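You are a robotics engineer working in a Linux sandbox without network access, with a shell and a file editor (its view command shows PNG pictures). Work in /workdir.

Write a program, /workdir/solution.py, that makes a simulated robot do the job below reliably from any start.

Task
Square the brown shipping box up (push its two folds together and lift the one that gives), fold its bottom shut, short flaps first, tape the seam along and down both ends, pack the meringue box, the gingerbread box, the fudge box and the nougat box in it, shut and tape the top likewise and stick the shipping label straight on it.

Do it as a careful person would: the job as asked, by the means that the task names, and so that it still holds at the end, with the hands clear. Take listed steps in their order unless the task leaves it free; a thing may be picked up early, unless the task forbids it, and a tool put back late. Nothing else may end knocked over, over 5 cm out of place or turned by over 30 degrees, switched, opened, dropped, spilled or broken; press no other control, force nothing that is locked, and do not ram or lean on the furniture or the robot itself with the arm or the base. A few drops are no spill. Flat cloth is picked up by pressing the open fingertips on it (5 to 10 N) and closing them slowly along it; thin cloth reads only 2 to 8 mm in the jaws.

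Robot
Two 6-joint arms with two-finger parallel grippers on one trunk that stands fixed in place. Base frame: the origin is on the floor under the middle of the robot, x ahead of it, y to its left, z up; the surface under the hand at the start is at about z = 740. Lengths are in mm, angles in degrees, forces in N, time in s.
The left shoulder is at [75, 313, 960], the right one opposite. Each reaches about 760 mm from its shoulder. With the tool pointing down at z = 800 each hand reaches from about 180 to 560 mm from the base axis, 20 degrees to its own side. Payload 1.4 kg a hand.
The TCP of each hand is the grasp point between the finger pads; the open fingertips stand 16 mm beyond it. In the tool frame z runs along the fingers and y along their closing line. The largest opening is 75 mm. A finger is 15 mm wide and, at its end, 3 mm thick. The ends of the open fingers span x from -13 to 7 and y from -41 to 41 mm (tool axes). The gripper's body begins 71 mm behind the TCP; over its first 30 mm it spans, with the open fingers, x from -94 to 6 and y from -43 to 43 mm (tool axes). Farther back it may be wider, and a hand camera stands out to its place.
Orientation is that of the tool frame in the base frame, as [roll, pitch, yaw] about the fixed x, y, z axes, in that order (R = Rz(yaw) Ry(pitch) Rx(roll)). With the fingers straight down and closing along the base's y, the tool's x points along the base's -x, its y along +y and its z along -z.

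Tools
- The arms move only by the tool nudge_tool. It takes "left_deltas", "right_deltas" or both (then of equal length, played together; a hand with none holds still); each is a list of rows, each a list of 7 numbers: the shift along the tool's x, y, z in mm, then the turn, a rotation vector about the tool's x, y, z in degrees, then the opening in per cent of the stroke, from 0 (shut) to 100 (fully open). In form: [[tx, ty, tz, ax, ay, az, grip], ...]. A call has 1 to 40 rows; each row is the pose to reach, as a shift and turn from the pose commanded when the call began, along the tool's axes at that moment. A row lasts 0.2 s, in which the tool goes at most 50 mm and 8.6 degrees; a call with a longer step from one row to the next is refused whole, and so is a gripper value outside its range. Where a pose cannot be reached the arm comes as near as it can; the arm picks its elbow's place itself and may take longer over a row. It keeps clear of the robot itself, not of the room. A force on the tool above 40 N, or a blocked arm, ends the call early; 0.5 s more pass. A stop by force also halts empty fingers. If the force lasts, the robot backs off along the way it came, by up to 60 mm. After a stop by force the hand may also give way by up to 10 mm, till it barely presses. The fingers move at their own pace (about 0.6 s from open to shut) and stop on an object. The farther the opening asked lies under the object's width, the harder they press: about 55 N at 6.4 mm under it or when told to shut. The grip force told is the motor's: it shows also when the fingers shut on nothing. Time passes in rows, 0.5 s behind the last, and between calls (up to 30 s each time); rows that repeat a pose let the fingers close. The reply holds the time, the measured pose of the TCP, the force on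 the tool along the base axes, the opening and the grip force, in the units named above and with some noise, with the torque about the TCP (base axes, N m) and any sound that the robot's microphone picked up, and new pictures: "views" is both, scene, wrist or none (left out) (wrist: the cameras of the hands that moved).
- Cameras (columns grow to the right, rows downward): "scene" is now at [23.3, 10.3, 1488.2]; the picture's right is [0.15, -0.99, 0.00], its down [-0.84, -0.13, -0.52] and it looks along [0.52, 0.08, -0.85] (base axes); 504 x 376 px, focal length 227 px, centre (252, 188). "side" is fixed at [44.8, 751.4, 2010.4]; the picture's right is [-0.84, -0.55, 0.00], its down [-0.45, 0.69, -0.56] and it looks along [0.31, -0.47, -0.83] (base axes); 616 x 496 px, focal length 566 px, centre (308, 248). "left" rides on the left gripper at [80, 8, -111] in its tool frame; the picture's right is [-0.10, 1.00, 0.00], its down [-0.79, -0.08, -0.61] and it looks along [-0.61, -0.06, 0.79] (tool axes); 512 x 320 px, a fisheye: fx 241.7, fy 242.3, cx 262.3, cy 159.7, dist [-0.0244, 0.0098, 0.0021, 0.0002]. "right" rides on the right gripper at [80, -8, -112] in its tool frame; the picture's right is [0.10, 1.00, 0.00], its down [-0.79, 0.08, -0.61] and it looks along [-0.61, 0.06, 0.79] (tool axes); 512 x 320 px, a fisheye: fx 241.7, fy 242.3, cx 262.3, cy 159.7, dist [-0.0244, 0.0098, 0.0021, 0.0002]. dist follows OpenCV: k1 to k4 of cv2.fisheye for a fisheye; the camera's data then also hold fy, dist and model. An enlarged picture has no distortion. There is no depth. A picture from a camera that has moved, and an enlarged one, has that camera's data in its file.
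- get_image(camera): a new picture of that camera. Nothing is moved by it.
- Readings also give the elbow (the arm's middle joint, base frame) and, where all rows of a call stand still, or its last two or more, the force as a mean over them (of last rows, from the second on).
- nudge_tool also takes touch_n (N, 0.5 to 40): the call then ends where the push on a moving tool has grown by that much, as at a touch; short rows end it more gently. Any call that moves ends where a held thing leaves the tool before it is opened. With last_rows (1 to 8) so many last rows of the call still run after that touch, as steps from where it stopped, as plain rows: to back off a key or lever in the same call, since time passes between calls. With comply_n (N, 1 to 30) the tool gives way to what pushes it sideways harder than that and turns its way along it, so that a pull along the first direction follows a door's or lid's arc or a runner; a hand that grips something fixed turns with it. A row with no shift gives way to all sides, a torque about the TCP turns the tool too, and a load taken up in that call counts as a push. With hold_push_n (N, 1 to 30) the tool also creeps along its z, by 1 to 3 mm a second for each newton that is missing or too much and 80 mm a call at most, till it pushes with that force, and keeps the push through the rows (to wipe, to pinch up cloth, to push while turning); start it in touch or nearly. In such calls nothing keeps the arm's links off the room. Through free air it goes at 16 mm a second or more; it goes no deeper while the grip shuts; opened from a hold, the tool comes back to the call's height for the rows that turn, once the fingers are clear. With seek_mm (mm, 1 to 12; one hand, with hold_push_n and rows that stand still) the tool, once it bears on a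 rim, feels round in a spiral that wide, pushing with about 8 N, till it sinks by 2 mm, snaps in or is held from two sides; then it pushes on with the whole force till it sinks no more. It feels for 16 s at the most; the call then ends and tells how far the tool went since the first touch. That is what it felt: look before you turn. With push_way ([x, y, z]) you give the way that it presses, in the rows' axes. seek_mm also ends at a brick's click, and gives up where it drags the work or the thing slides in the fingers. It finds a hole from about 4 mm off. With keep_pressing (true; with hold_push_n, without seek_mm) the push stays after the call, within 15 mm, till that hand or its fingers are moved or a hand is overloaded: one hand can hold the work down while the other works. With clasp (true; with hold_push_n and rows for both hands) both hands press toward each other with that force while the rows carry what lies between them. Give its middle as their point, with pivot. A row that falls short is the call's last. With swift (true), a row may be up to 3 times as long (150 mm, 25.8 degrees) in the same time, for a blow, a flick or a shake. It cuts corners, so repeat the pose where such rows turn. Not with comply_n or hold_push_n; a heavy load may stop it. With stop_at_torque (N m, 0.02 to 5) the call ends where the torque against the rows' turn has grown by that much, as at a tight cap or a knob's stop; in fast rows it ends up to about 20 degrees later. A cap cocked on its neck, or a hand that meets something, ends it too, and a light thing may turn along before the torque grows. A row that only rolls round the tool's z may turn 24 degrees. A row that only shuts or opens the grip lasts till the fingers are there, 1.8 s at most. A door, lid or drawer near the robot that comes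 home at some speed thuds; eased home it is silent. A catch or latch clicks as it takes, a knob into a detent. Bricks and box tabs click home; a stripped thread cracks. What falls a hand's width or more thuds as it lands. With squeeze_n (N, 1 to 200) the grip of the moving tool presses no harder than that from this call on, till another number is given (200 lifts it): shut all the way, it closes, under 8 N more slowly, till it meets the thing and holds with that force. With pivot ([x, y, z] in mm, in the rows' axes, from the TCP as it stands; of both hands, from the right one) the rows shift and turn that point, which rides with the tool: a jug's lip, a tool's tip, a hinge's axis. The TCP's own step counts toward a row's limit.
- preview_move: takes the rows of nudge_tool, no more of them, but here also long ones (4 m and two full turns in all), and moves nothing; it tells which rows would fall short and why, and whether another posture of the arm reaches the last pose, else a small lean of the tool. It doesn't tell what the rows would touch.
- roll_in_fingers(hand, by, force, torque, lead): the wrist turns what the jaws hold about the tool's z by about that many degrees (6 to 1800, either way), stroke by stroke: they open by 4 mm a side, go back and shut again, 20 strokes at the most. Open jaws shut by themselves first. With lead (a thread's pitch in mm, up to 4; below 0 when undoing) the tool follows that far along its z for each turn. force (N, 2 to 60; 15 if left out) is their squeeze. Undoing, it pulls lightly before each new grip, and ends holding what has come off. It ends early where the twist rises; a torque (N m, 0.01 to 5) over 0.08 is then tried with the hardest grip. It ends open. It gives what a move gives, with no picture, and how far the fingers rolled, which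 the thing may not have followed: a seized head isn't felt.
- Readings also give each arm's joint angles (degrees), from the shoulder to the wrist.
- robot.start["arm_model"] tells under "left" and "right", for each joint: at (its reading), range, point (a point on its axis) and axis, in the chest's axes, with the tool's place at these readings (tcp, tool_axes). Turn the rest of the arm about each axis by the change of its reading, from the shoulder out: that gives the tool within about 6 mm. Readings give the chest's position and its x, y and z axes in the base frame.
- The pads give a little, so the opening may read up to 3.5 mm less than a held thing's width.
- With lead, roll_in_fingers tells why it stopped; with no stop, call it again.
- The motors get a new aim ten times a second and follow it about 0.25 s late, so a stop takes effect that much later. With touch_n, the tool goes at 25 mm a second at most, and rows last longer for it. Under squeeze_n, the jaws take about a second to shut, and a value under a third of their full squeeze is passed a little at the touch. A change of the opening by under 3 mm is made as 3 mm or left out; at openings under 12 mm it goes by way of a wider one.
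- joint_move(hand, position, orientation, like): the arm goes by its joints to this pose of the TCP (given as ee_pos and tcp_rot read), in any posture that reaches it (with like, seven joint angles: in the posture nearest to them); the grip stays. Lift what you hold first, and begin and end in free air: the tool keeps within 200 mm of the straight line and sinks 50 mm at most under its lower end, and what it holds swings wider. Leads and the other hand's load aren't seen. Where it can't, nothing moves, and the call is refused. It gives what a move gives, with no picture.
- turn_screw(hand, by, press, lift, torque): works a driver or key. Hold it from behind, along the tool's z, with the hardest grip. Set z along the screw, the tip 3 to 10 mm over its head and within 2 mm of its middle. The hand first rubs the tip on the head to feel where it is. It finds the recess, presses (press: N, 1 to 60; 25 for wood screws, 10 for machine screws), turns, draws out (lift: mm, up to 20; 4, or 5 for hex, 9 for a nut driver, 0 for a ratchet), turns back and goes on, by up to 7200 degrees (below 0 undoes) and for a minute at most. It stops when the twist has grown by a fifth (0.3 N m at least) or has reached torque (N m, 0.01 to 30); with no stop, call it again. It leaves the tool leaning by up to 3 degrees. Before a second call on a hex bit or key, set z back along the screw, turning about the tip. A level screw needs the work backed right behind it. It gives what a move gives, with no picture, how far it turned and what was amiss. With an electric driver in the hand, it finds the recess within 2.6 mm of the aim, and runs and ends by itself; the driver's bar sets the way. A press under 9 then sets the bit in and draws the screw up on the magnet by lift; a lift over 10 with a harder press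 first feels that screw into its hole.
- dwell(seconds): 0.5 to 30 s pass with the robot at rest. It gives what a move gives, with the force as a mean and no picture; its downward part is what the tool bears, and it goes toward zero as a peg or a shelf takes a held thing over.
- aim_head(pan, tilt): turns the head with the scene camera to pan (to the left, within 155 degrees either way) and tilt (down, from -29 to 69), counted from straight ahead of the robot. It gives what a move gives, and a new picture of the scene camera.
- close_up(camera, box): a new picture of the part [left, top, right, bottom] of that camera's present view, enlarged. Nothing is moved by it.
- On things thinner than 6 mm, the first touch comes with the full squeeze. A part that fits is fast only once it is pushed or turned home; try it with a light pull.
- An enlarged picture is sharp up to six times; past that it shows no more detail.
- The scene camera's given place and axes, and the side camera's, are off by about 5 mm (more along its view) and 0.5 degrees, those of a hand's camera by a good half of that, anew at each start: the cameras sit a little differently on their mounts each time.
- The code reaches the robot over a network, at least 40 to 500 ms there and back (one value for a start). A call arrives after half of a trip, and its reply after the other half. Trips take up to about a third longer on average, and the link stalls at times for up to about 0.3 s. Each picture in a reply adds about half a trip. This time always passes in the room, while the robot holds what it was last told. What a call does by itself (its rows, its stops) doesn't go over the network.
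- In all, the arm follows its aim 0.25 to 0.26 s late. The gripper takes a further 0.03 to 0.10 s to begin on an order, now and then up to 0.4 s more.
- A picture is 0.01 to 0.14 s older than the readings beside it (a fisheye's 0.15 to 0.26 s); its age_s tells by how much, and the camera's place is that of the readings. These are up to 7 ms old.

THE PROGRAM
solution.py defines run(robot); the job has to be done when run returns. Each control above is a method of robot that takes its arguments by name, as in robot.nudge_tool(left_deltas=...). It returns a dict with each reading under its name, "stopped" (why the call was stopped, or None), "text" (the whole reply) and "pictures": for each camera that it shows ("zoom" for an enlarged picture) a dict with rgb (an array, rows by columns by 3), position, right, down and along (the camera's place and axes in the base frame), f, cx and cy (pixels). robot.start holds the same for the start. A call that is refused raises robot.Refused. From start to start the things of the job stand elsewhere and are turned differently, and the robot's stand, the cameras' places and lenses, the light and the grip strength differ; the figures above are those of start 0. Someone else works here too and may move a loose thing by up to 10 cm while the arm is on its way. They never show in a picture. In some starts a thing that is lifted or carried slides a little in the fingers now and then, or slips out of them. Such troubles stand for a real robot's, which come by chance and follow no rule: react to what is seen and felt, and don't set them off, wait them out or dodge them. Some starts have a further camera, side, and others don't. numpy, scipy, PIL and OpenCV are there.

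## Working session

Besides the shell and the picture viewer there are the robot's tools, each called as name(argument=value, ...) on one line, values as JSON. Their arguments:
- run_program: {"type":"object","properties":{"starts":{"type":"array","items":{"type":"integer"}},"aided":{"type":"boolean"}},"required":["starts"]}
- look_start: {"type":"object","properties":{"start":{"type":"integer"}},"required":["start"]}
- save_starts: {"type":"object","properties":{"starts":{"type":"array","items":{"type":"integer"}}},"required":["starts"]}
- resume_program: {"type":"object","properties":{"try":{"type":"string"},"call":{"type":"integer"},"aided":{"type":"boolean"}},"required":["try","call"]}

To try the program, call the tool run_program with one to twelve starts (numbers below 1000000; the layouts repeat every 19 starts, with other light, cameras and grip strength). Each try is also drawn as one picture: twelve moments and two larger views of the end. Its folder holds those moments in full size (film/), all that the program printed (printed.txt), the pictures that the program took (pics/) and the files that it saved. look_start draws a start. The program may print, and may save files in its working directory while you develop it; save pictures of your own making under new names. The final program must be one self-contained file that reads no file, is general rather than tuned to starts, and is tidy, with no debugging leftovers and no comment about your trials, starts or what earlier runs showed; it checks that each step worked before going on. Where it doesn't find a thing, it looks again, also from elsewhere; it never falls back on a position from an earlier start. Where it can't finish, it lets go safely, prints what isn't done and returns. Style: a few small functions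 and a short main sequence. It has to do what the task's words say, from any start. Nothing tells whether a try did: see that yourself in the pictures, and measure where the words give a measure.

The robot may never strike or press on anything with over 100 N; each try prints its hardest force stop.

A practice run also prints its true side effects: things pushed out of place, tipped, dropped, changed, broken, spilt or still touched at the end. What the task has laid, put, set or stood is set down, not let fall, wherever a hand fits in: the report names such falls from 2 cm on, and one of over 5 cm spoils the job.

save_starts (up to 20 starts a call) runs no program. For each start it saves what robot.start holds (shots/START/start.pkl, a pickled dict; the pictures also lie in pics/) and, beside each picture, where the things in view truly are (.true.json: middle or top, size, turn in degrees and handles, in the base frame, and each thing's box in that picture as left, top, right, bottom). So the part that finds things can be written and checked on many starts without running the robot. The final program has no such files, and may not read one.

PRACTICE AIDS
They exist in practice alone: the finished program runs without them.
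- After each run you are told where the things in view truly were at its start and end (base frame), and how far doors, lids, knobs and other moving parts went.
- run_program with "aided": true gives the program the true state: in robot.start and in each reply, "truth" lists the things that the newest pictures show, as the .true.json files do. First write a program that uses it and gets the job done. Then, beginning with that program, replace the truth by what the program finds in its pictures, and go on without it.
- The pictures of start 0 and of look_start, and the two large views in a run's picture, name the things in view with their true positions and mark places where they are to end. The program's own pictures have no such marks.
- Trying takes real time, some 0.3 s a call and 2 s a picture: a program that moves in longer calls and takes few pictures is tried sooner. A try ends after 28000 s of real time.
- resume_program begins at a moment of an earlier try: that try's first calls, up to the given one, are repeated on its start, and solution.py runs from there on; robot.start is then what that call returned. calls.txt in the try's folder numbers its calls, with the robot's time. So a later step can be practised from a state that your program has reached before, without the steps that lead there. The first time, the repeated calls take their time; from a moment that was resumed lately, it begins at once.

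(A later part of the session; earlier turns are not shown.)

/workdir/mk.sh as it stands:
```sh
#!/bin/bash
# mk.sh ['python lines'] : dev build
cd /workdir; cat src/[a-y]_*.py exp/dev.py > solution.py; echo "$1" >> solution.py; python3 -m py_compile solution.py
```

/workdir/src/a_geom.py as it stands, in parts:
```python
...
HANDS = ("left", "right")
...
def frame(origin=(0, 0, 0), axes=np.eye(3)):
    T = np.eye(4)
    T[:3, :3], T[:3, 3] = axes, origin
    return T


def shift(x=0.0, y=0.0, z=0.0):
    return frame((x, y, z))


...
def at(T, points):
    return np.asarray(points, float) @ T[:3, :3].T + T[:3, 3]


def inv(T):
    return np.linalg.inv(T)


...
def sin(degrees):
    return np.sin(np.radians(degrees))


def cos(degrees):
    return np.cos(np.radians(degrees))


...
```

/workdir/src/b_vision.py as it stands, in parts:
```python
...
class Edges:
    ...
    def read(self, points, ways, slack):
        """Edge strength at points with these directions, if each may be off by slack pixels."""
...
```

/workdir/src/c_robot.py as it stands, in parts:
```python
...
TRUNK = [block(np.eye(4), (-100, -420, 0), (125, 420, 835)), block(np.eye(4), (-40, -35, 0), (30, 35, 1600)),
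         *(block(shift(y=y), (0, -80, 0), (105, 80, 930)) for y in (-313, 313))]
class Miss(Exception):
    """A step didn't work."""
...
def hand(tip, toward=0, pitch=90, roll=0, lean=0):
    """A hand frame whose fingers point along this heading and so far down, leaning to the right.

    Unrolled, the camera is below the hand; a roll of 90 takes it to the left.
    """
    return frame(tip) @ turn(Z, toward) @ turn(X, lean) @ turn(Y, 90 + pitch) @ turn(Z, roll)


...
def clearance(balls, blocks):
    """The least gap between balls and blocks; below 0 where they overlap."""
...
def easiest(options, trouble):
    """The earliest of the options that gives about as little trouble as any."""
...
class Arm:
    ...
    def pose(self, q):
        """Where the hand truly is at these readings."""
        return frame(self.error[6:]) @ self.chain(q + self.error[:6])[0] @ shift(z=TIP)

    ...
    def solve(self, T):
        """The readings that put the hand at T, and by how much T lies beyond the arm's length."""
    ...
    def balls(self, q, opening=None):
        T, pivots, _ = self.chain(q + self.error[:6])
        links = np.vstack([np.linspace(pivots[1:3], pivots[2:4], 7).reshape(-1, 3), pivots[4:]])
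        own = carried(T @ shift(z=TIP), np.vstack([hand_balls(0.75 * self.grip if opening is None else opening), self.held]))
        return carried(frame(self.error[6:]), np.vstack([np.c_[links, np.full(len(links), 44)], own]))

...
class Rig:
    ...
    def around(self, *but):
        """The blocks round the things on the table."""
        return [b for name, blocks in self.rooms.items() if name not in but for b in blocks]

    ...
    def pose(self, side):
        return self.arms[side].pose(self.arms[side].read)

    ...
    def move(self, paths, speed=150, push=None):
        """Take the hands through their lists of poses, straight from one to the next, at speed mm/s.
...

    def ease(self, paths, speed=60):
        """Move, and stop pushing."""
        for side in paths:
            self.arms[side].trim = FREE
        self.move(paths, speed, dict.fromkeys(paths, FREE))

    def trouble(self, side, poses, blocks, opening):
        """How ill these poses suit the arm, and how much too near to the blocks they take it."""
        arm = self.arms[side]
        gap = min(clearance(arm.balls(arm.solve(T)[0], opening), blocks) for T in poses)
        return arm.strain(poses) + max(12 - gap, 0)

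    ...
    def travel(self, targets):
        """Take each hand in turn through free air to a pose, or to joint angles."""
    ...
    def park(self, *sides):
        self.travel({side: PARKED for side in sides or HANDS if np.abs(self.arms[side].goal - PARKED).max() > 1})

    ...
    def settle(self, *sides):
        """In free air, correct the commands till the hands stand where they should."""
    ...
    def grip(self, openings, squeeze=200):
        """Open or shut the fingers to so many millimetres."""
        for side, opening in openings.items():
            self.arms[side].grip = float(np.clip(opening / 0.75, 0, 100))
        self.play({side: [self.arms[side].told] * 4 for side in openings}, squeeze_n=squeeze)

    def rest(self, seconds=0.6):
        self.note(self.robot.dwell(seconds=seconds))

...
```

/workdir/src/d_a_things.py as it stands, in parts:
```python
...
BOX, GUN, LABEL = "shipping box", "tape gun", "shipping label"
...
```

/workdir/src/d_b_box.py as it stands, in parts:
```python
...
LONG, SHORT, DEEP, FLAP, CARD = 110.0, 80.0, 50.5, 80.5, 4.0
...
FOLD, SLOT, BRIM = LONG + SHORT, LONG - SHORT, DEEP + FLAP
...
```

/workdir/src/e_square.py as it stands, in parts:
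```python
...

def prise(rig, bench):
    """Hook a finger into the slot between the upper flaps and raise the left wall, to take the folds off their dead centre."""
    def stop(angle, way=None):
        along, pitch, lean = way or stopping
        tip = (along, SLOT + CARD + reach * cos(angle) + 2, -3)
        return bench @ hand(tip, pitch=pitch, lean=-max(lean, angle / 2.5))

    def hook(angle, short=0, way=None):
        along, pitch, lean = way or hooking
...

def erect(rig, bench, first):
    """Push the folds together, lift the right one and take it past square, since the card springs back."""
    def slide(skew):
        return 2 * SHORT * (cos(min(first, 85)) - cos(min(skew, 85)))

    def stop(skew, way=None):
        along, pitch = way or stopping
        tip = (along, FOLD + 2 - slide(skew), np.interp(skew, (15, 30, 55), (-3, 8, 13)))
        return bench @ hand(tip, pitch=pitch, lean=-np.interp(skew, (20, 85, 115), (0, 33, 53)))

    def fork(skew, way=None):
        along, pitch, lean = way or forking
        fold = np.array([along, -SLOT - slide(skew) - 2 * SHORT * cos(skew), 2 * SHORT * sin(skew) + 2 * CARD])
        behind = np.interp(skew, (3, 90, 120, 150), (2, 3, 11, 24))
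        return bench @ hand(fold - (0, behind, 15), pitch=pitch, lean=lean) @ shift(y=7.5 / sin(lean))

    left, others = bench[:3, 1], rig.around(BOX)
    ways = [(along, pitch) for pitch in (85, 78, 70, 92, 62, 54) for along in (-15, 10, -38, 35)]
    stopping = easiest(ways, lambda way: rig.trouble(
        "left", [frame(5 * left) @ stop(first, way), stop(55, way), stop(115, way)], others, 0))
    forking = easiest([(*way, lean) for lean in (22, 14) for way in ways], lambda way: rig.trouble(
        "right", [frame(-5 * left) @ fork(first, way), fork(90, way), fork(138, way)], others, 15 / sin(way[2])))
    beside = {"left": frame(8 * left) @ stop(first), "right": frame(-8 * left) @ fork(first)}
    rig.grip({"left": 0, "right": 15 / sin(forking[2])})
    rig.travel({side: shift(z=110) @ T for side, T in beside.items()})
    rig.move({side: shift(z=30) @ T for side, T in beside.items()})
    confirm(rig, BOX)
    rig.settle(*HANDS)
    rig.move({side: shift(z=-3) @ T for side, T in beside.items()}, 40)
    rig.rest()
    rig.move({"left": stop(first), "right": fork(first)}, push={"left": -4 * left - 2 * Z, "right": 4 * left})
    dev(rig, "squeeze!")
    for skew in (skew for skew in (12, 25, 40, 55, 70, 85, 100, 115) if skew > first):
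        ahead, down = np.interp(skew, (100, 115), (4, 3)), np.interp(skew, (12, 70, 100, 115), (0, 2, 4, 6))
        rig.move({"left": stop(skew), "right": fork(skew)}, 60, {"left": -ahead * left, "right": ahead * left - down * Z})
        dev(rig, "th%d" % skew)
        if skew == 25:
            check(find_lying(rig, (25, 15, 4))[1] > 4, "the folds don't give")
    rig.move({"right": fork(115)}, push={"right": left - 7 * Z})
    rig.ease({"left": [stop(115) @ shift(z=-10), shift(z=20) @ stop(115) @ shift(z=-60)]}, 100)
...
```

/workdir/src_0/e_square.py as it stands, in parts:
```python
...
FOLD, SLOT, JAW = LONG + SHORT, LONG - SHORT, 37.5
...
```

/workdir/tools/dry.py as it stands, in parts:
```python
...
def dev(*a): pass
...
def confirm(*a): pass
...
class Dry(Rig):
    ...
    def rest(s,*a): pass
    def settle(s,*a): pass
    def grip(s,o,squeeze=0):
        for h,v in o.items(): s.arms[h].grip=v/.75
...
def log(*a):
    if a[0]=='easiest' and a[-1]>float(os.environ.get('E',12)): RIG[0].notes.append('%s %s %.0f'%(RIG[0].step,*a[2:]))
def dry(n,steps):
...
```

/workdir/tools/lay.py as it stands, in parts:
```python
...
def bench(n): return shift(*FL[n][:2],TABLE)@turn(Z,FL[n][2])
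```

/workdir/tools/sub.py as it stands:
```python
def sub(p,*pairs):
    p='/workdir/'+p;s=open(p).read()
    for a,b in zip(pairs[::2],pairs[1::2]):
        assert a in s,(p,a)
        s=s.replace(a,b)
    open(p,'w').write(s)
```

```bash
cd /workdir; python3 - <<'E'
s=open('src/e_square.py').read()
a=s.index('def prise');b=s.index('def erect')
new='''def fork(bench, skew, along, pitch, lean):
    """The right hand with the right fold between its open fingers."""
    fold = np.array([along, -SLOT - 2 * SHORT * cos(skew), 2 * SHORT * sin(skew) + 2 * CARD])
    behind = np.interp(skew, (3, 90, 120, 150), (2, 3, 11, 24))
    return bench @ hand(fold - (0, behind, 14), pitch=pitch, lean=lean) @ shift(y=7.5 / sin(lean))


def forking(rig, bench, skews, alongs):
    """Where along the fold and how steeply the right hand best forks it; the fingers are opened for that."""
    ways = [(along, pitch, lean) for lean in (24, 16) for pitch in (85, 78, 70, 92, 62, 54) for along in alongs]
    way = easiest(ways, lambda way: rig.trouble(
        "right", [fork(bench @ shift(y=y), skew, *way) for y, skew in skews], rig.around(BOX), 15 / sin(way[2])))
    rig.grip({"left": 0, "right": 15 / sin(way[2])})
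    return way


def prise(rig, bench):
    """Take the folds off their dead centre: pin the lower long flap where it juts out, push and lift the right fold."""
    def pin(out, z, way=None):
        end, across, pitch, roll, lean = way or pinning
        return bench @ hand((end * (BRIM - CARD + out), across, z), 0, pitch, roll, -lean)

    ways = [(-1, 60, pitch, 90, lean) for pitch in (58, 63, 68) for lean in (5, 15)] + [(1, 95, 95, 0, lean) for lean in (15, 5)]
    pinning = easiest(ways, lambda way: rig.trouble("left", [pin(18, 7, way), pin(-12, 12, way)], rig.around(BOX), 0))
    way, left = forking(rig, bench, [(-10, 2), (0, 42)], np.array([40, 15, -15]) * pinning[0]), bench[:3, 1]
    top = 2 * CARD + (FOLD - pinning[1]) * sin(2)
    landing = {"left": pin(-14, top), "right": fork(bench @ shift(y=-10), 2, *way)}
    rig.travel({side: shift(z=100) @ T for side, T in landing.items()})
    rig.move({side: shift(z=22) @ T for side, T in landing.items()})
    confirm(rig, BOX)
    rig.settle(*HANDS)
    heights = rig.touch(landing)
    log("heights", heights)
    top, level = top + heights["left"], shift(z=heights["right"]) @ bench
    rig.move({"left": [pin(-14, top + 8), pin(20, top + 8), pin(20, top - 5)], "right": [fork(level @ shift(y=-10), 2, *way)] * 3}, 40)
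    rig.settle("left")
    for out in (10, 2, -8):
        rig.move({"left": [pin(out, top - 5)] * 2}, 25)
        log(out, at(inv(pin(0, top) @ inv(frame(axes=pin(0,0)[:3,:3])) @ frame(axes=bench[:3,:3])), rig.pose("left")[:3, 3]))
    dev(rig, "at!", pin(0, 0)[:3, 3], 60)
    sunk = -rig.touch({"left": pin(-9, top - 8)})["left"] + 8
    log("sunk", sunk)
    held = rig.pose("left")
    rig.move({"left": held, "right": fork(level, 2, *way)}, 30, {"left": -12 * Z, "right": -2 * Z})
    rig.move({"right": fork(level, 2, *way)}, 30, {"right": 4 * left - 2 * Z})
    dev(rig, "pinned!", pin(0, 0)[:3, 3], 60)
    for skew in (10, 20, 30, 42):
        rig.move({"right": fork(level, skew, *way)}, 50, {"right": 4 * left})
        dev(rig, "up%d!" % skew)
    rig.rest(8)
    dev(rig, "held!")
    rig.move({"right": fork(level, 15, *way)}, 60, {"right": left})
    rig.ease({"left": [held, shift(z=100) @ held @ shift(z=-30)], "right": [fork(level @ shift(y=-8), 12, *way), fork(level @ shift(0, -8, 100), 12, *way)]})
    rig.park()
    dev(rig, "rest!")


'''
s=s[:a]+new+s[b:]
open('src/e_square.py','w').write(s)
exec(open('tools/sub.py').read())
sub('src/e_square.py','''    def fork(skew, way=None):
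        along, pitch, lean = way or forking
        fold = np.array([along, -SLOT - slide(skew) - 2 * SHORT * cos(skew), 2 * SHORT * sin(skew) + 2 * CARD])
        behind = np.interp(skew, (3, 90, 120, 150), (2, 3, 11, 24))
        return bench @ hand(fold - (0, behind, 15), pitch=pitch, lean=lean) @ shift(y=7.5 / sin(lean))
''','''    def lifter(skew):
        return fork(levels["right"] @ shift(y=-slide(skew)), skew, *way)
''',
'''        return bench @ hand(tip, pitch=pitch, lean=-np.interp(skew, (20, 85, 115), (0, 33, 53)))''',
'''        return levels["left"] @ hand(tip, pitch=pitch, lean=-np.interp(skew, (20, 85, 115), (0, 33, 53)))''',
'(15, 30, 55), (-3, 8, 13)','(15, 30, 55), (0, 8, 13)',
'''    left, others = bench[:3, 1], rig.around(BOX)
    ways = [(along, pitch)''','''    left, others, levels = bench[:3, 1], rig.around(BOX), dict.fromkeys(HANDS, bench)
    ways = [(along, pitch)''',
'''    forking = easiest([(*way, lean) for lean in (22, 14) for way in ways], lambda way: rig.trouble(
        "right", [frame(-5 * left) @ fork(first, way), fork(90, way), fork(138, way)], others, 15 / sin(way[2])))
    beside = {"left": frame(8 * left) @ stop(first), "right": frame(-8 * left) @ fork(first)}
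    rig.grip({"left": 0, "right": 15 / sin(forking[2])})
''','''    way = forking(rig, bench, [(-8, first), (-slide(90), 90), (-slide(90), 138)], (-15, 10, -38, 35))
    beside = {"left": frame(9 * left) @ stop(min(first, 15)), "right": frame(-9 * left) @ lifter(min(first, 3))}
''',
'''    rig.move({side: shift(z=-3) @ T for side, T in beside.items()}, 40)
    rig.rest()
    rig.move({"left": stop(first), "right": fork(first)}, push={"left": -4 * left - 2 * Z, "right": 4 * left})
''','''    if first < 20:
        levels = {side: shift(z=height) @ bench for side, height in rig.touch(beside).items()}
    rig.move({"left": stop(first), "right": lifter(first)}, 30, {"left": -2 * Z, "right": -2 * Z})
    rig.move({"left": stop(first), "right": lifter(first)}, push={"left": -4 * left - 2 * Z, "right": 4 * left - 2 * Z})
''')
s=open('src/e_square.py').read()
a=s.index('def erect');t=s[a:]
import re
t=re.sub(r'(?<![a-z_])fork\((skew|115|125|110|95|90)\)',r'lifter(\1)',t)
t=t.replace('"left": frame(9 * left) @ stop(min(first, 15)), "right": frame(-9 * left) @ lifter(min(first, 3))','"left": frame(9 * left) @ stop(first), "right": frame(-9 * left) @ lifter(first)')
open('src/e_square.py','w').write(s[:a]+t)
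sub('src/c_robot.py','''    def ease(self, paths''','''    def touch(self, poses):
        """Lower the hands step by step onto what lies at about these poses; returns how far above them each has stopped."""
        heights = {}
        for z in range(4, -21, -4):
            self.move({side: [shift(z=z) @ T] * 2 for side, T in poses.items() if side not in heights}, 30)
            for side, T in poses.items():
                log("  touch", side, z, round(self.pose(side)[2, 3] - T[2, 3], 1), np.round(self.last[side + "_force"]))
                if side not in heights and self.pose(side)[2, 3] - T[2, 3] > z + 4:
                    heights[side] = self.pose(side)[2, 3] - T[2, 3]
            if len(heights) == len(poses):
                return heights
        raise Miss("the fingers touch nothing")

    def ease(self, paths''',
'''        gap = min(clearance(arm.balls(arm.solve(T)[0], opening), blocks) for T in poses)
''','''        balls = np.array([arm.balls(arm.solve(T)[0], opening) for T in poses])
        gap = min(clearance(balls.reshape(-1, 4), blocks), clearance(balls[:, 16:].reshape(-1, 4), TRUNK))
''')
sub('tools/dry.py','''    def settle(s,*a): pass''','''    def settle(s,*a): pass
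    def touch(s,p): s.move(p);return dict.fromkeys(p,0)''')
E
sed -n '/^def erect/,$p' src/e_square.py; E=-1 python3 tools/dry.py 'range(19)' '[3]'
```

```text
def erect(rig, bench, first):
    """Push the folds together, lift the right one and take it past square, since the card springs back."""
    def slide(skew):
        return 2 * SHORT * (cos(min(first, 85)) - cos(min(skew, 85)))

    def stop(skew, way=None):
        along, pitch = way or stopping
        tip = (along, FOLD + 2 - slide(skew), np.interp(skew, (15, 30, 55), (0, 8, 13)))
        return levels["left"] @ hand(tip, pitch=pitch, lean=-np.interp(skew, (20, 85, 115), (0, 33, 53)))

    def lifter(skew):
        return fork(levels["right"] @ shift(y=-slide(skew)), skew, *way)

    left, others, levels = bench[:3, 1], rig.around(BOX), dict.fromkeys(HANDS, bench)
    ways = [(along, pitch) for pitch in (85, 78, 70, 92, 62, 54) for along in (-15, 10, -38, 35)]
    stopping = easiest(ways, lambda way: rig.trouble(
        "left", [frame(5 * left) @ stop(first, way), stop(55, way), stop(115, way)], others, 0))
    way = forking(rig, bench, [(-8, first), (-slide(90), 90), (-slide(90), 138)], (-15, 10, -38, 35))
    beside = {"left": frame(9 * left) @ stop(first), "right": frame(-9 * left) @ lifter(first)}
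    rig.travel({side: shift(z=110) @ T for side, T in beside.items()})
    rig.move({side: shift(z=30) @ T for side, T in beside.items()})
    confirm(rig, BOX)
    rig.settle(*HANDS)
    if first < 20:
        levels = {side: shift(z=height) @ bench for side, height in rig.touch(beside).items()}
    rig.move({"left": stop(first), "right": lifter(first)}, 30, {"left": -2 * Z, "right": -2 * Z})
    rig.move({"left": stop(first), "right": lifter(first)}, push={"left": -4 * left - 2 * Z, "right": 4 * left - 2 * Z})
    dev(rig, "squeeze!")
    for skew in (skew for skew in (12, 25, 40, 55, 70, 85, 100, 115) if skew > first):
        ahead, down = np.interp(skew, (100, 115), (4, 3)), np.interp(skew, (12, 70, 100, 115), (0, 2, 4, 6))
        rig.move({"left": stop(skew), "right": lifter(skew)}, 60, {"left": -ahead * left, "right": ahead * left - down * Z})
        dev(rig, "th%d" % skew)
        if skew == 25:
            check(find_lying(rig, (25, 15, 4))[1] > 4, "the folds don't give")
    rig.move({"right": lifter(115)}, push={"right": left - 7 * Z})
    rig.ease({"left": [stop(115) @ shift(z=-10), shift(z=20) @ stop(115) @ shift(z=-60)]}, 100)
    rig.remember(BOX, bench @ shift(y=-slide(90)), lying(115))
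    rig.park("left")
    for skew, down in ((125, 5), (140, 3)):
        rig.move({"right": lifter(skew)}, 60, {"right": 0.5 * left - down * Z})
    rig.rest(22)
    dev(rig, "held!")
    rig.ease({"right": [lifter(125), lifter(110), lifter(95), frame(40 * Z - 40 * left) @ lifter(90)]})
    rig.remember(BOX, rig.places[BOX], lying(90))
    rig.park()


def square_up(rig):
    bench, skew = find_lying(rig, SKEWS)
    if skew < 10:
        prise(rig, bench)
        bench, skew = find_lying(rig, (7, 15, 3, 11, 20))
    if skew < 80:
        erect(rig, bench, skew if skew > 20 else 3)
        check(find_lying(rig, SKEWS)[1] > 80, "the box doesn't stay square")
0 3square l-reach -7 erect:99; 3square l-limit 0 erect:99 ['3square [-1, 60, 58, 90, 5] 0', '3square [np.int64(-40), 85, 24] 0', '3square [-38, 85] 1', '3square [-15, 85, 24] 0']
1  ['3square [-1, 60, 58, 90, 5] 0', '3square [np.int64(-40), 78, 24] 1', '3square [-15, 85] 0', '3square [-38, 85, 24] 0']
2  ['3square [1, 95, 95, 0, 15] 6', '3square [np.int64(-15), 62, 24] 3', '3square [-15, 85] 0', '3square [-38, 85, 24] 0']
3 3square r-limit 0 erect:106 ['3square [-1, 60, 58, 90, 5] 0', '3square [np.int64(15), 85, 24] 0', '3square [-15, 85] 0', '3square [10, 85, 24] 0']
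4  ['3square [-1, 60, 68, 90, 5] 4', '3square [np.int64(-40), 78, 24] 1', '3square [-15, 85] 0', '3square [-38, 85, 24] 0']
5 3square r-limit 0 prise:59 ['3square [1, 95, 95, 0, 5] 8', '3square [np.int64(40), 85, 24] 3', '3square [-15, 85] 0', '3square [35, 78, 16] 11']
6  ['3square [-1, 60, 58, 90, 5] 0', '3square [np.int64(15), 85, 24] 0', '3square [-15, 85] 0', '3square [10, 85, 24] 0']
7 3square l-reach -13 erect:83 ['3square [-1, 60, 58, 90, 5] 0', '3square [np.int64(-40), 78, 24] 1', '3square [35, 78] 2', '3square [-38, 85, 24] 0']
8 3square r-reach -3 erect:106; 3square r-limit 0 erect:106 ['3square [-1, 60, 58, 90, 5] 1', '3square [np.int64(15), 85, 24] 3', '3square [-15, 85] 0', '3square [35, 78, 24] 2']
9 3square l-limit 1 erect:99 ['3square [-1, 60, 58, 90, 5] 0', '3square [np.int64(-40), 85, 24] 0', '3square [-15, 78] 1', '3square [-15, 85, 24] 0']
10  ['3square [1, 95, 95, 0, 15] 6', '3square [np.int64(40), 85, 24] 0', '3square [10, 85] 0', '3square [-15, 85, 24] 0']
11  ['3square [-1, 60, 58, 90, 5] 0', '3square [np.int64(-40), 78, 24] 1', '3square [-15, 85] 0', '3square [-38, 85, 24] 0']
12  ['3square [-1, 60, 58, 90, 5] 0', '3square [np.int64(-40), 62, 16] 7', '3square [-15, 85] 0', '3square [-38, 54, 24] 6']
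13  ['3square [1, 95, 95, 0, 15] 6', '3square [np.int64(40), 85, 24] 0', '3square [-15, 85] 0', '3square [-15, 85, 24] 0']
14 3square r-tap -6 prise:41 ['3square [-1, 60, 58, 90, 5] 0', '3square [np.int64(15), 78, 24] 19', '3square [-15, 85] 0', '3square [35, 70, 16] 16']
15  ['3square [-1, 60, 58, 90, 5] 0', '3square [np.int64(-40), 78, 24] 1', '3square [-38, 85] 1', '3square [-38, 85, 24] 0']
16 3square l-reach -4 erect:83; 3square l-limit 0 erect:83; 3square l-shi 1 erect:88 ['3square [-1, 60, 58, 90, 5] 0', '3square [np.int64(-40), 85, 24] 0', '3square [35, 85] 8', '3square [-15, 85, 24] 0']
17 3square r-tap 2 prise:41 ['3square [-1, 60, 58, 90, 5] 0', '3square [np.int64(15), 70, 16] 16', '3square [-15, 85] 0', '3square [10, 70, 16] 10']
18  ['3square [-1, 60, 68, 90, 5] 4', '3square [np.int64(-40), 78, 24] 1', '3square [-15, 85] 0', '3square [-38, 85, 24] 0']
```

```bash
cd /workdir; python3 - <<'E'
exec(open('tools/sub.py').read())
sub('src/e_square.py','''    if first < 20:
        levels = {side: shift(z=height) @ bench for side, height in rig.touch(beside).items()}
''','''    low = {side: beside[side] for side, below in (("left", 25), ("right", 5)) if first < below}
    levels.update({side: shift(z=height) @ bench for side, height in rig.touch(low).items()})
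''','skew if skew > 20 else 3','skew','(7, 15, 3, 11, 20)','(7, 15, 3, 11, 20, 5, 9)')
sub('src/c_robot.py','''        for z in range(4, -21, -4):
            self.move({side: [shift(z=z) @ T] * 2 for side, T in poses.items() if side not in heights}, 30)''','''        for z in range(4, -25, -4):
            if len(heights) == len(poses):
                return heights
            self.move({side: [shift(z=z) @ T] * 2 for side, T in poses.items() if side not in heights}, 30)''','''            if len(heights) == len(poses):
                return heights
        raise Miss("the fingers touch''','''        raise Miss("the fingers touch''')
E
./mk.sh 'LAST=3;TRIES=1;ALL={"square_up"}'
```

```text
(no output)
```

run_program(starts=[1,2,4,7], aided=true)

```text
start 1: the program ran to its end; ended at 198 s after 100 calls; force stops 0; side effects: none; picture: runs/089_start1/film.png
truly, at the start (base frame, mm): meringue box middle [409.0, 337.0, 761.0], turned -169.0 degrees; brown shipping box inside top [433.0, 180.0, 823.0], turned -90.0 degrees; gingerbread box middle [401.0, 509.0, 757.0], turned -46.0 degrees; fudge box middle [491.0, -370.0, 755.0], turned 93.0 degrees; nougat box middle [379.0, -408.0, 754.0], turned 130.0 degrees; shipping label middle [583.0, 400.0, 815.0], turned -90.0 degrees; short toadstool stem middle [448.0, -570.0, 777.0], turned -90.0 degrees; tall toadstool stem middle [498.0, -620.0, 788.0], turned -90.0 degrees; chocolate fir middle [548.0, -570.0, 795.0], turned -90.0 degrees; red tape gun middle [486.0, -204.0, 769.0], turned -2.0 degrees; short toadstool stem middle [448.0, -670.0, 777.0], turned -90.0 degrees; chocolate fir middle [548.0, -620.0, 795.0], turned -90.0 degrees; cake pillar middle [598.0, -570.0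, 801.0], turned -90.0 degrees; drying block middle [523.0, -645.0, 754.0], turned -90.0 degrees; chocolate fir middle [548.0, -670.0, 795.0], turned -90.0 degrees; cake pillar middle [598.0, -620.0, 801.0], turned -90.0 degrees
truly, at the end (base frame, mm): brown shipping box middle [486.0, 38.0, 742.0], turned -92.0 degrees; meringue box middle [409.0, 337.0, 761.0], turned -169.0 degrees; brown shipping box inside top [442.0, 39.0, 823.0], turned -92.0 degrees; gingerbread box middle [401.0, 509.0, 757.0], turned -46.0 degrees; fudge box middle [491.0, -370.0, 755.0], turned 93.0 degrees; nougat box middle [379.0, -408.0, 754.0], turned 130.0 degrees; shipping label middle [583.0, 400.0, 815.0], turned -90.0 degrees; short toadstool stem middle [448.0, -570.0, 777.0], turned -90.0 degrees; short toadstool stem middle [448.0, -670.0, 777.0], turned -90.0 degrees; tall toadstool stem middle [498.0, -620.0, 788.0], turned -90.0 degrees; chocolate fir middle [548.0, -570.0, 795.0], turned -90.0 degrees; chocolate fir middle [548.0, -620.0, 795.0], turned -90.0 degrees; brown shipping box left bottom flap middle [402.0, 158.0, 823.0], turned to -1.2 degrees (shut 90.0, open 0.0); drying block middle [523.0, -645.0, 754.0], turned -90.0 degrees; chocolate fir middle [548.0, -670.0, 795.0], turned -90.0 degrees; cake pillar middle [598.0, -570.0, 801.0], turned -90.0 degrees
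truly, parts that move: brown shipping box left bottom flap turns from 90 (shut) to 0 (open) degrees: 0 at the start, -1.3 to 0.4 on the way, -1.2 at the end; brown shipping box front bottom flap turns from 90 (shut) to 0 (open) degrees: 0 at the start, -0.1 to 0.2 on the way, 0.2 at the end; brown shipping box left wall turns from 90 (shut) to 0 (open) degrees: 2 at the start, 2 to 135 on the way, 135 at the end; brown shipping box back bottom flap turns from 90 (shut) to 0 (open) degrees: 0 at the start, 0 to 0 on the way, -0 at the end; brown shipping box right bottom flap turns from 90 (shut) to 0 (open) degrees: -0 at the start, -0 to -0 on the way, -0 at the end; brown shipping box back wall turns from 90 (shut) to 0 (open) degrees: 178 at the start, 45 to 178 on the way, 86.7 at the end; brown shipping box right wall turns from 90 (shut) to 0 (open) degrees: 2 at the start, 2 to 135 on the way, 93.3 at the end; brown shipping box left top flap turns from 90 (shut) to 0 (open) degrees: 0 at the start, 0 to 0.1 on the way, 0.1 at the end

start 2: the program ran to its end; ended at 158 s after 86 calls; force stops 0; side effects: none; picture: runs/089_start2/film.png
truly, at the start (base frame, mm): meringue box middle [299.0, 331.0, 761.0], turned 21.0 degrees; brown shipping box inside top [312.0, 129.0, 823.0], turned -83.0 degrees; gingerbread box middle [307.0, 452.0, 757.0], turned -174.0 degrees; fudge box middle [294.0, -393.0, 755.0], turned -6.0 degrees; nougat box middle [421.0, -422.0, 754.0], turned -126.0 degrees; shipping label middle [443.0, 361.0, 815.0], turned -109.0 degrees; label feeder middle [467.0, 353.0, 777.0], turned -109.0 degrees; brown shipping box left wall middle [352.0, 164.0, 748.0], turned to 2.0 degrees (shut 90.0, open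 0.0); brown shipping box left top flap middle [439.0, 174.0, 748.0], turned to 0.0 degrees (shut 90.0, open 0.0); brown shipping box left bottom flap middle [266.0, 154.0, 748.0], turned to 0.0 degrees (shut 90.0, open 0.0); red tape gun middle [415.0, -233.0, 769.0], turned -13.0 degrees; short toadstool stem middle [348.0, -620.0, 777.0], turned -90.0 degrees; brown shipping box front top flap middle [447.0, 145.0, 742.0], turned to 0.0 degrees (shut 90.0, open 0.0); brown shipping box front bottom flap middle [265.0, 124.0, 742.0], turned to 0.0 degrees (shut 90.0, open 0.0); chocolate fir middle [448.0, -620.0, 795.0], turned -90.0 degrees; tall toadstool stem middle [398.0, -670.0, 788.0], turned -90.0 degrees
truly, at the end (base frame, mm): brown shipping box middle [346.0, 141.0, 742.0], turned -82.0 degrees; meringue box middle [299.0, 331.0, 761.0], turned 21.0 degrees; brown shipping box inside top [302.0, 134.0, 823.0], turned -82.0 degrees; gingerbread box middle [307.0, 452.0, 757.0], turned -174.0 degrees; fudge box middle [294.0, -393.0, 755.0], turned -6.0 degrees; nougat box middle [421.0, -422.0, 754.0], turned -126.0 degrees; shipping label middle [443.0, 361.0, 815.0], turned -109.0 degrees; short toadstool stem middle [348.0, -620.0, 777.0], turned -90.0 degrees; chocolate fir middle [448.0, -620.0, 795.0], turned -90.0 degrees; tall toadstool stem middle [398.0, -670.0, 788.0], turned -90.0 degrees; label feeder middle [467.0, 353.0, 777.0], turned -109.0 degrees; chocolate fir middle [448.0, -670.0, 795.0], turned -90.0 degrees; short toadstool stem middle [348.0, -720.0, 777.0], turned -90.0 degrees; cake pillar middle [498.0, -620.0, 801.0], turned -90.0 degrees; cake pillar middle [498.0, -670.0, 801.0], turned -90.0 degrees; drying block middle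 [423.0, -695.0, 754.0], turned -90.0 degrees
truly, parts that move: brown shipping box left wall turns from 90 (shut) to 0 (open) degrees: 2 at the start, 2 to 2 on the way, 2 at the end; brown shipping box left top flap turns from 90 (shut) to 0 (open) degrees: 0 at the start, 0 to 0.4 on the way, 0.4 at the end; brown shipping box left bottom flap turns from 90 (shut) to 0 (open) degrees: 0 at the start, 0 to 0.1 on the way, 0.1 at the end; brown shipping box front top flap turns from 90 (shut) to 0 (open) degrees: 0 at the start, 0 to 0 on the way, -0 at the end; brown shipping box front bottom flap turns from 90 (shut) to 0 (open) degrees: 0 at the start, 0 to 0 on the way, 0 at the end; brown shipping box back top flap turns from 90 (shut) to 0 (open) degrees: 0 at the start, 0 to 0.3 on the way, 0.3 at the end; brown shipping box back wall turns from 90 (shut) to 0 (open) degrees: 178 at the start, 178 to 178 on the way, 178 at the end; brown shipping box right top flap turns from 90 (shut) to 0 (open) degrees: -0 at the start, -0 to 0.1 on the way, 0.1 at the end
Stopped, because the folds don't give. Not done: square the box up

start 4: the program ran to its end; ended at 134 s after 91 calls; force stops 0; side effects: none; picture: runs/089_start4/film.png
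truly, at the start (base frame, mm): meringue box middle [373.0, 403.0, 761.0], turned 19.0 degrees; brown shipping box inside top [333.0, 30.0, 823.0], turned -90.0 degrees; gingerbread box middle [250.0, 234.0, 757.0], turned 72.0 degrees; fudge box middle [271.0, -542.0, 755.0], turned 149.0 degrees; nougat box middle [382.0, -527.0, 754.0], turned -5.0 degrees; shipping label middle [483.0, 250.0, 815.0], turned -90.0 degrees; brown shipping box left bottom flap middle [291.0, 60.0, 748.0], turned to 0.0 degrees (shut 90.0, open 0.0); brown shipping box left wall middle [378.0, 60.0, 748.0], turned to 2.0 degrees (shut 90.0, open 0.0); brown shipping box front bottom flap middle [287.0, 30.0, 742.0], turned to 0.0 degrees (shut 90.0, open 0.0); short toadstool stem middle [348.0, -720.0, 777.0], turned -90.0 degrees; red tape gun middle [387.0, -353.0, 769.0], turned -2.0 degrees; chocolate fir middle [448.0, -720.0, 795.0], turned -90.0 degrees; brown shipping box left top flap middle [465.0, 60.0, 748.0], turned to 0.0 degrees (shut 90.0, open 0.0); cake pillar middle [498.0, -720.0, 801.0], turned -90.0 degrees; label feeder middle [509.0, 250.0, 777.0], turned -90.0 degrees; tall toadstool stem middle [398.0, -770.0, 788.0], turned -90.0 degrees
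truly, at the end (base frame, mm): brown shipping box middle [380.0, 36.0, 742.0], turned -89.0 degrees; meringue box middle [373.0, 403.0, 761.0], turned 19.0 degrees; brown shipping box inside top [336.0, 35.0, 824.0], turned -89.0 degrees; gingerbread box middle [250.0, 234.0, 757.0], turned 72.0 degrees; fudge box middle [271.0, -542.0, 755.0], turned 149.0 degrees; nougat box middle [382.0, -527.0, 754.0], turned -5.0 degrees; shipping label middle [483.0, 250.0, 815.0], turned -90.0 degrees; red tape gun middle [387.0, -353.0, 769.0], turned -2.0 degrees; short toadstool stem middle [348.0, -720.0, 777.0], turned -90.0 degrees; chocolate fir middle [448.0, -720.0, 795.0], turned -90.0 degrees; tall toadstool stem middle [398.0, -770.0, 788.0], turned -90.0 degrees; cake pillar middle [498.0, -720.0, 801.0], turned -90.0 degrees; chocolate fir middle [448.0, -770.0, 795.0], turned -90.0 degrees; label feeder middle [509.0, 250.0, 777.0], turned -90.0 degrees; short toadstool stem middle [348.0, -820.0, 777.0], turned -90.0 degrees; brown shipping box right bottom flap middle [296.0, -156.0, 745.0], turned to 0.1 degrees (shut 90.0, open 0.0)
truly, parts that move: brown shipping box left bottom flap turns from 90 (shut) to 0 (open) degrees: 0 at the start, 0 to 0.4 on the way, 0.3 at the end; brown shipping box left wall turns from 90 (shut) to 0 (open) degrees: 2 at the start, 2 to 2 on the way, 2 at the end; brown shipping box front bottom flap turns from 90 (shut) to 0 (open) degrees: 0 at the start, 0 to 0 on the way, -0 at the end; brown shipping box left top flap turns from 90 (shut) to 0 (open) degrees: 0 at the start, 0 to 0.1 on the way, 0.1 at the end; brown shipping box right bottom flap turns from 90 (shut) to 0 (open) degrees: -0 at the start, -0 to 0.1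 on the way, 0.1 at the end; brown shipping box back bottom flap turns from 90 (shut) to 0 (open) degrees: 0 at the start, 0 to 0.2 on the way, 0.2 at the end; brown shipping box back wall turns from 90 (shut) to 0 (open) degrees: 178 at the start, 178 to 178 on the way, 178 at the end; brown shipping box right wall turns from 90 (shut) to 0 (open) degrees: 2 at the start, 2 to 2 on the way, 2 at the end
Stopped, because the folds don't give. Not done: square the box up

start 7: the program ran to its end; ended at 171 s after 91 calls; force stops 0; side effects: none; picture: runs/089_start7/film.png
truly, at the start (base frame, mm): brown shipping box middle [532.0, 182.0, 742.0], turned -103.0 degrees; meringue box middle [358.0, 310.0, 761.0], turned -98.0 degrees; brown shipping box inside top [488.0, 192.0, 823.0], turned -103.0 degrees; gingerbread box middle [444.0, 474.0, 757.0], turned 68.0 degrees; fudge box middle [325.0, -419.0, 755.0], turned 121.0 degrees; nougat box middle [454.0, -434.0, 754.0], turned 166.0 degrees; shipping label middle [564.0, 388.0, 815.0], turned -98.0 degrees; brown shipping box left bottom flap middle [453.0, 231.0, 748.0], turned to 0.0 degrees (shut 90.0, open 0.0); brown shipping box front bottom flap middle [442.0, 202.0, 742.0], turned to 0.0 degrees (shut 90.0, open 0.0); short toadstool stem middle [398.0, -620.0, 777.0], turned -90.0 degrees; brown shipping box back bottom flap middle [408.0, 46.0, 751.0], turned to 0.0 degrees (shut 90.0, open 0.0); brown shipping box left wall middle [538.0, 212.0, 748.0], turned to 2.0 degrees (shut 90.0, open 0.0); brown shipping box right bottom flap middle [405.0, 16.0, 745.0], turned to -0.0 degrees (shut 90.0, open 0.0); chocolate fir middle [498.0, -620.0, 795.0], turned -90.0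 degrees; tall toadstool stem middle [448.0, -670.0, 788.0], turned -90.0 degrees; brown shipping box back wall middle [497.0, 26.0, 751.0], turned to 178.0 degrees (shut 90.0, open 0.0)
truly, at the end (base frame, mm): brown shipping box middle [525.0, 143.0, 742.0], turned -104.0 degrees; meringue box middle [358.0, 310.0, 761.0], turned -98.0 degrees; brown shipping box inside top [482.0, 153.0, 823.0], turned -104.0 degrees; gingerbread box middle [444.0, 474.0, 757.0], turned 68.0 degrees; fudge box middle [325.0, -419.0, 755.0], turned 121.0 degrees; nougat box middle [454.0, -434.0, 754.0], turned 166.0 degrees; shipping label middle [564.0, 388.0, 815.0], turned -98.0 degrees; short toadstool stem middle [398.0, -620.0, 777.0], turned -90.0 degrees; tall toadstool stem middle [448.0, -670.0, 788.0], turned -90.0 degrees; chocolate fir middle [498.0, -620.0, 795.0], turned -90.0 degrees; short toadstool stem middle [398.0, -720.0, 777.0], turned -90.0 degrees; chocolate fir middle [498.0, -670.0, 795.0], turned -90.0 degrees; cake pillar middle [548.0, -620.0, 801.0], turned -90.0 degrees; drying block middle [473.0, -695.0, 754.0], turned -90.0 degrees; chocolate fir middle [498.0, -720.0, 795.0], turned -90.0 degrees; cake pillar middle [548.0, -670.0, 801.0], turned -90.0 degrees
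truly, parts that move: brown shipping box left bottom flap turns from 90 (shut) to 0 (open) degrees: 0 at the start, -0.7 to 0.4 on the way, -0.6 at the end; brown shipping box front bottom flap turns from 90 (shut) to 0 (open) degrees: 0 at the start, -0.1 to 0.2 on the way, 0.2 at the end; brown shipping box back bottom flap turns from 90 (shut) to 0 (open) degrees: 0 at the start, 0 to 0.3 on the way, 0.3 at the end; brown shipping box left wall turns from 90 (shut) to 0 (open) degrees: 2 at the start, 2 to 6.8 on the way, 2 at the end; brown shipping box right bottom flap turns from 90 (shut) to 0 (open) degrees: -0 at the start, -0 to 0.3 on the way, -0 at the end; brown shipping box back wall turns from 90 (shut) to 0 (open) degrees: 178 at the start, 173.2 to 178 on the way, 178 at the end; brown shipping box right wall turns from 90 (shut) to 0 (open) degrees: 2 at the start, 2 to 6.8 on the way, 2 at the end; brown shipping box left top flap turns from 90 (shut) to 0 (open) degrees: 0 at the start, 0 to 0 on the way, 0 at the end
Stopped, because the folds don't give. Not done: square the box up
```

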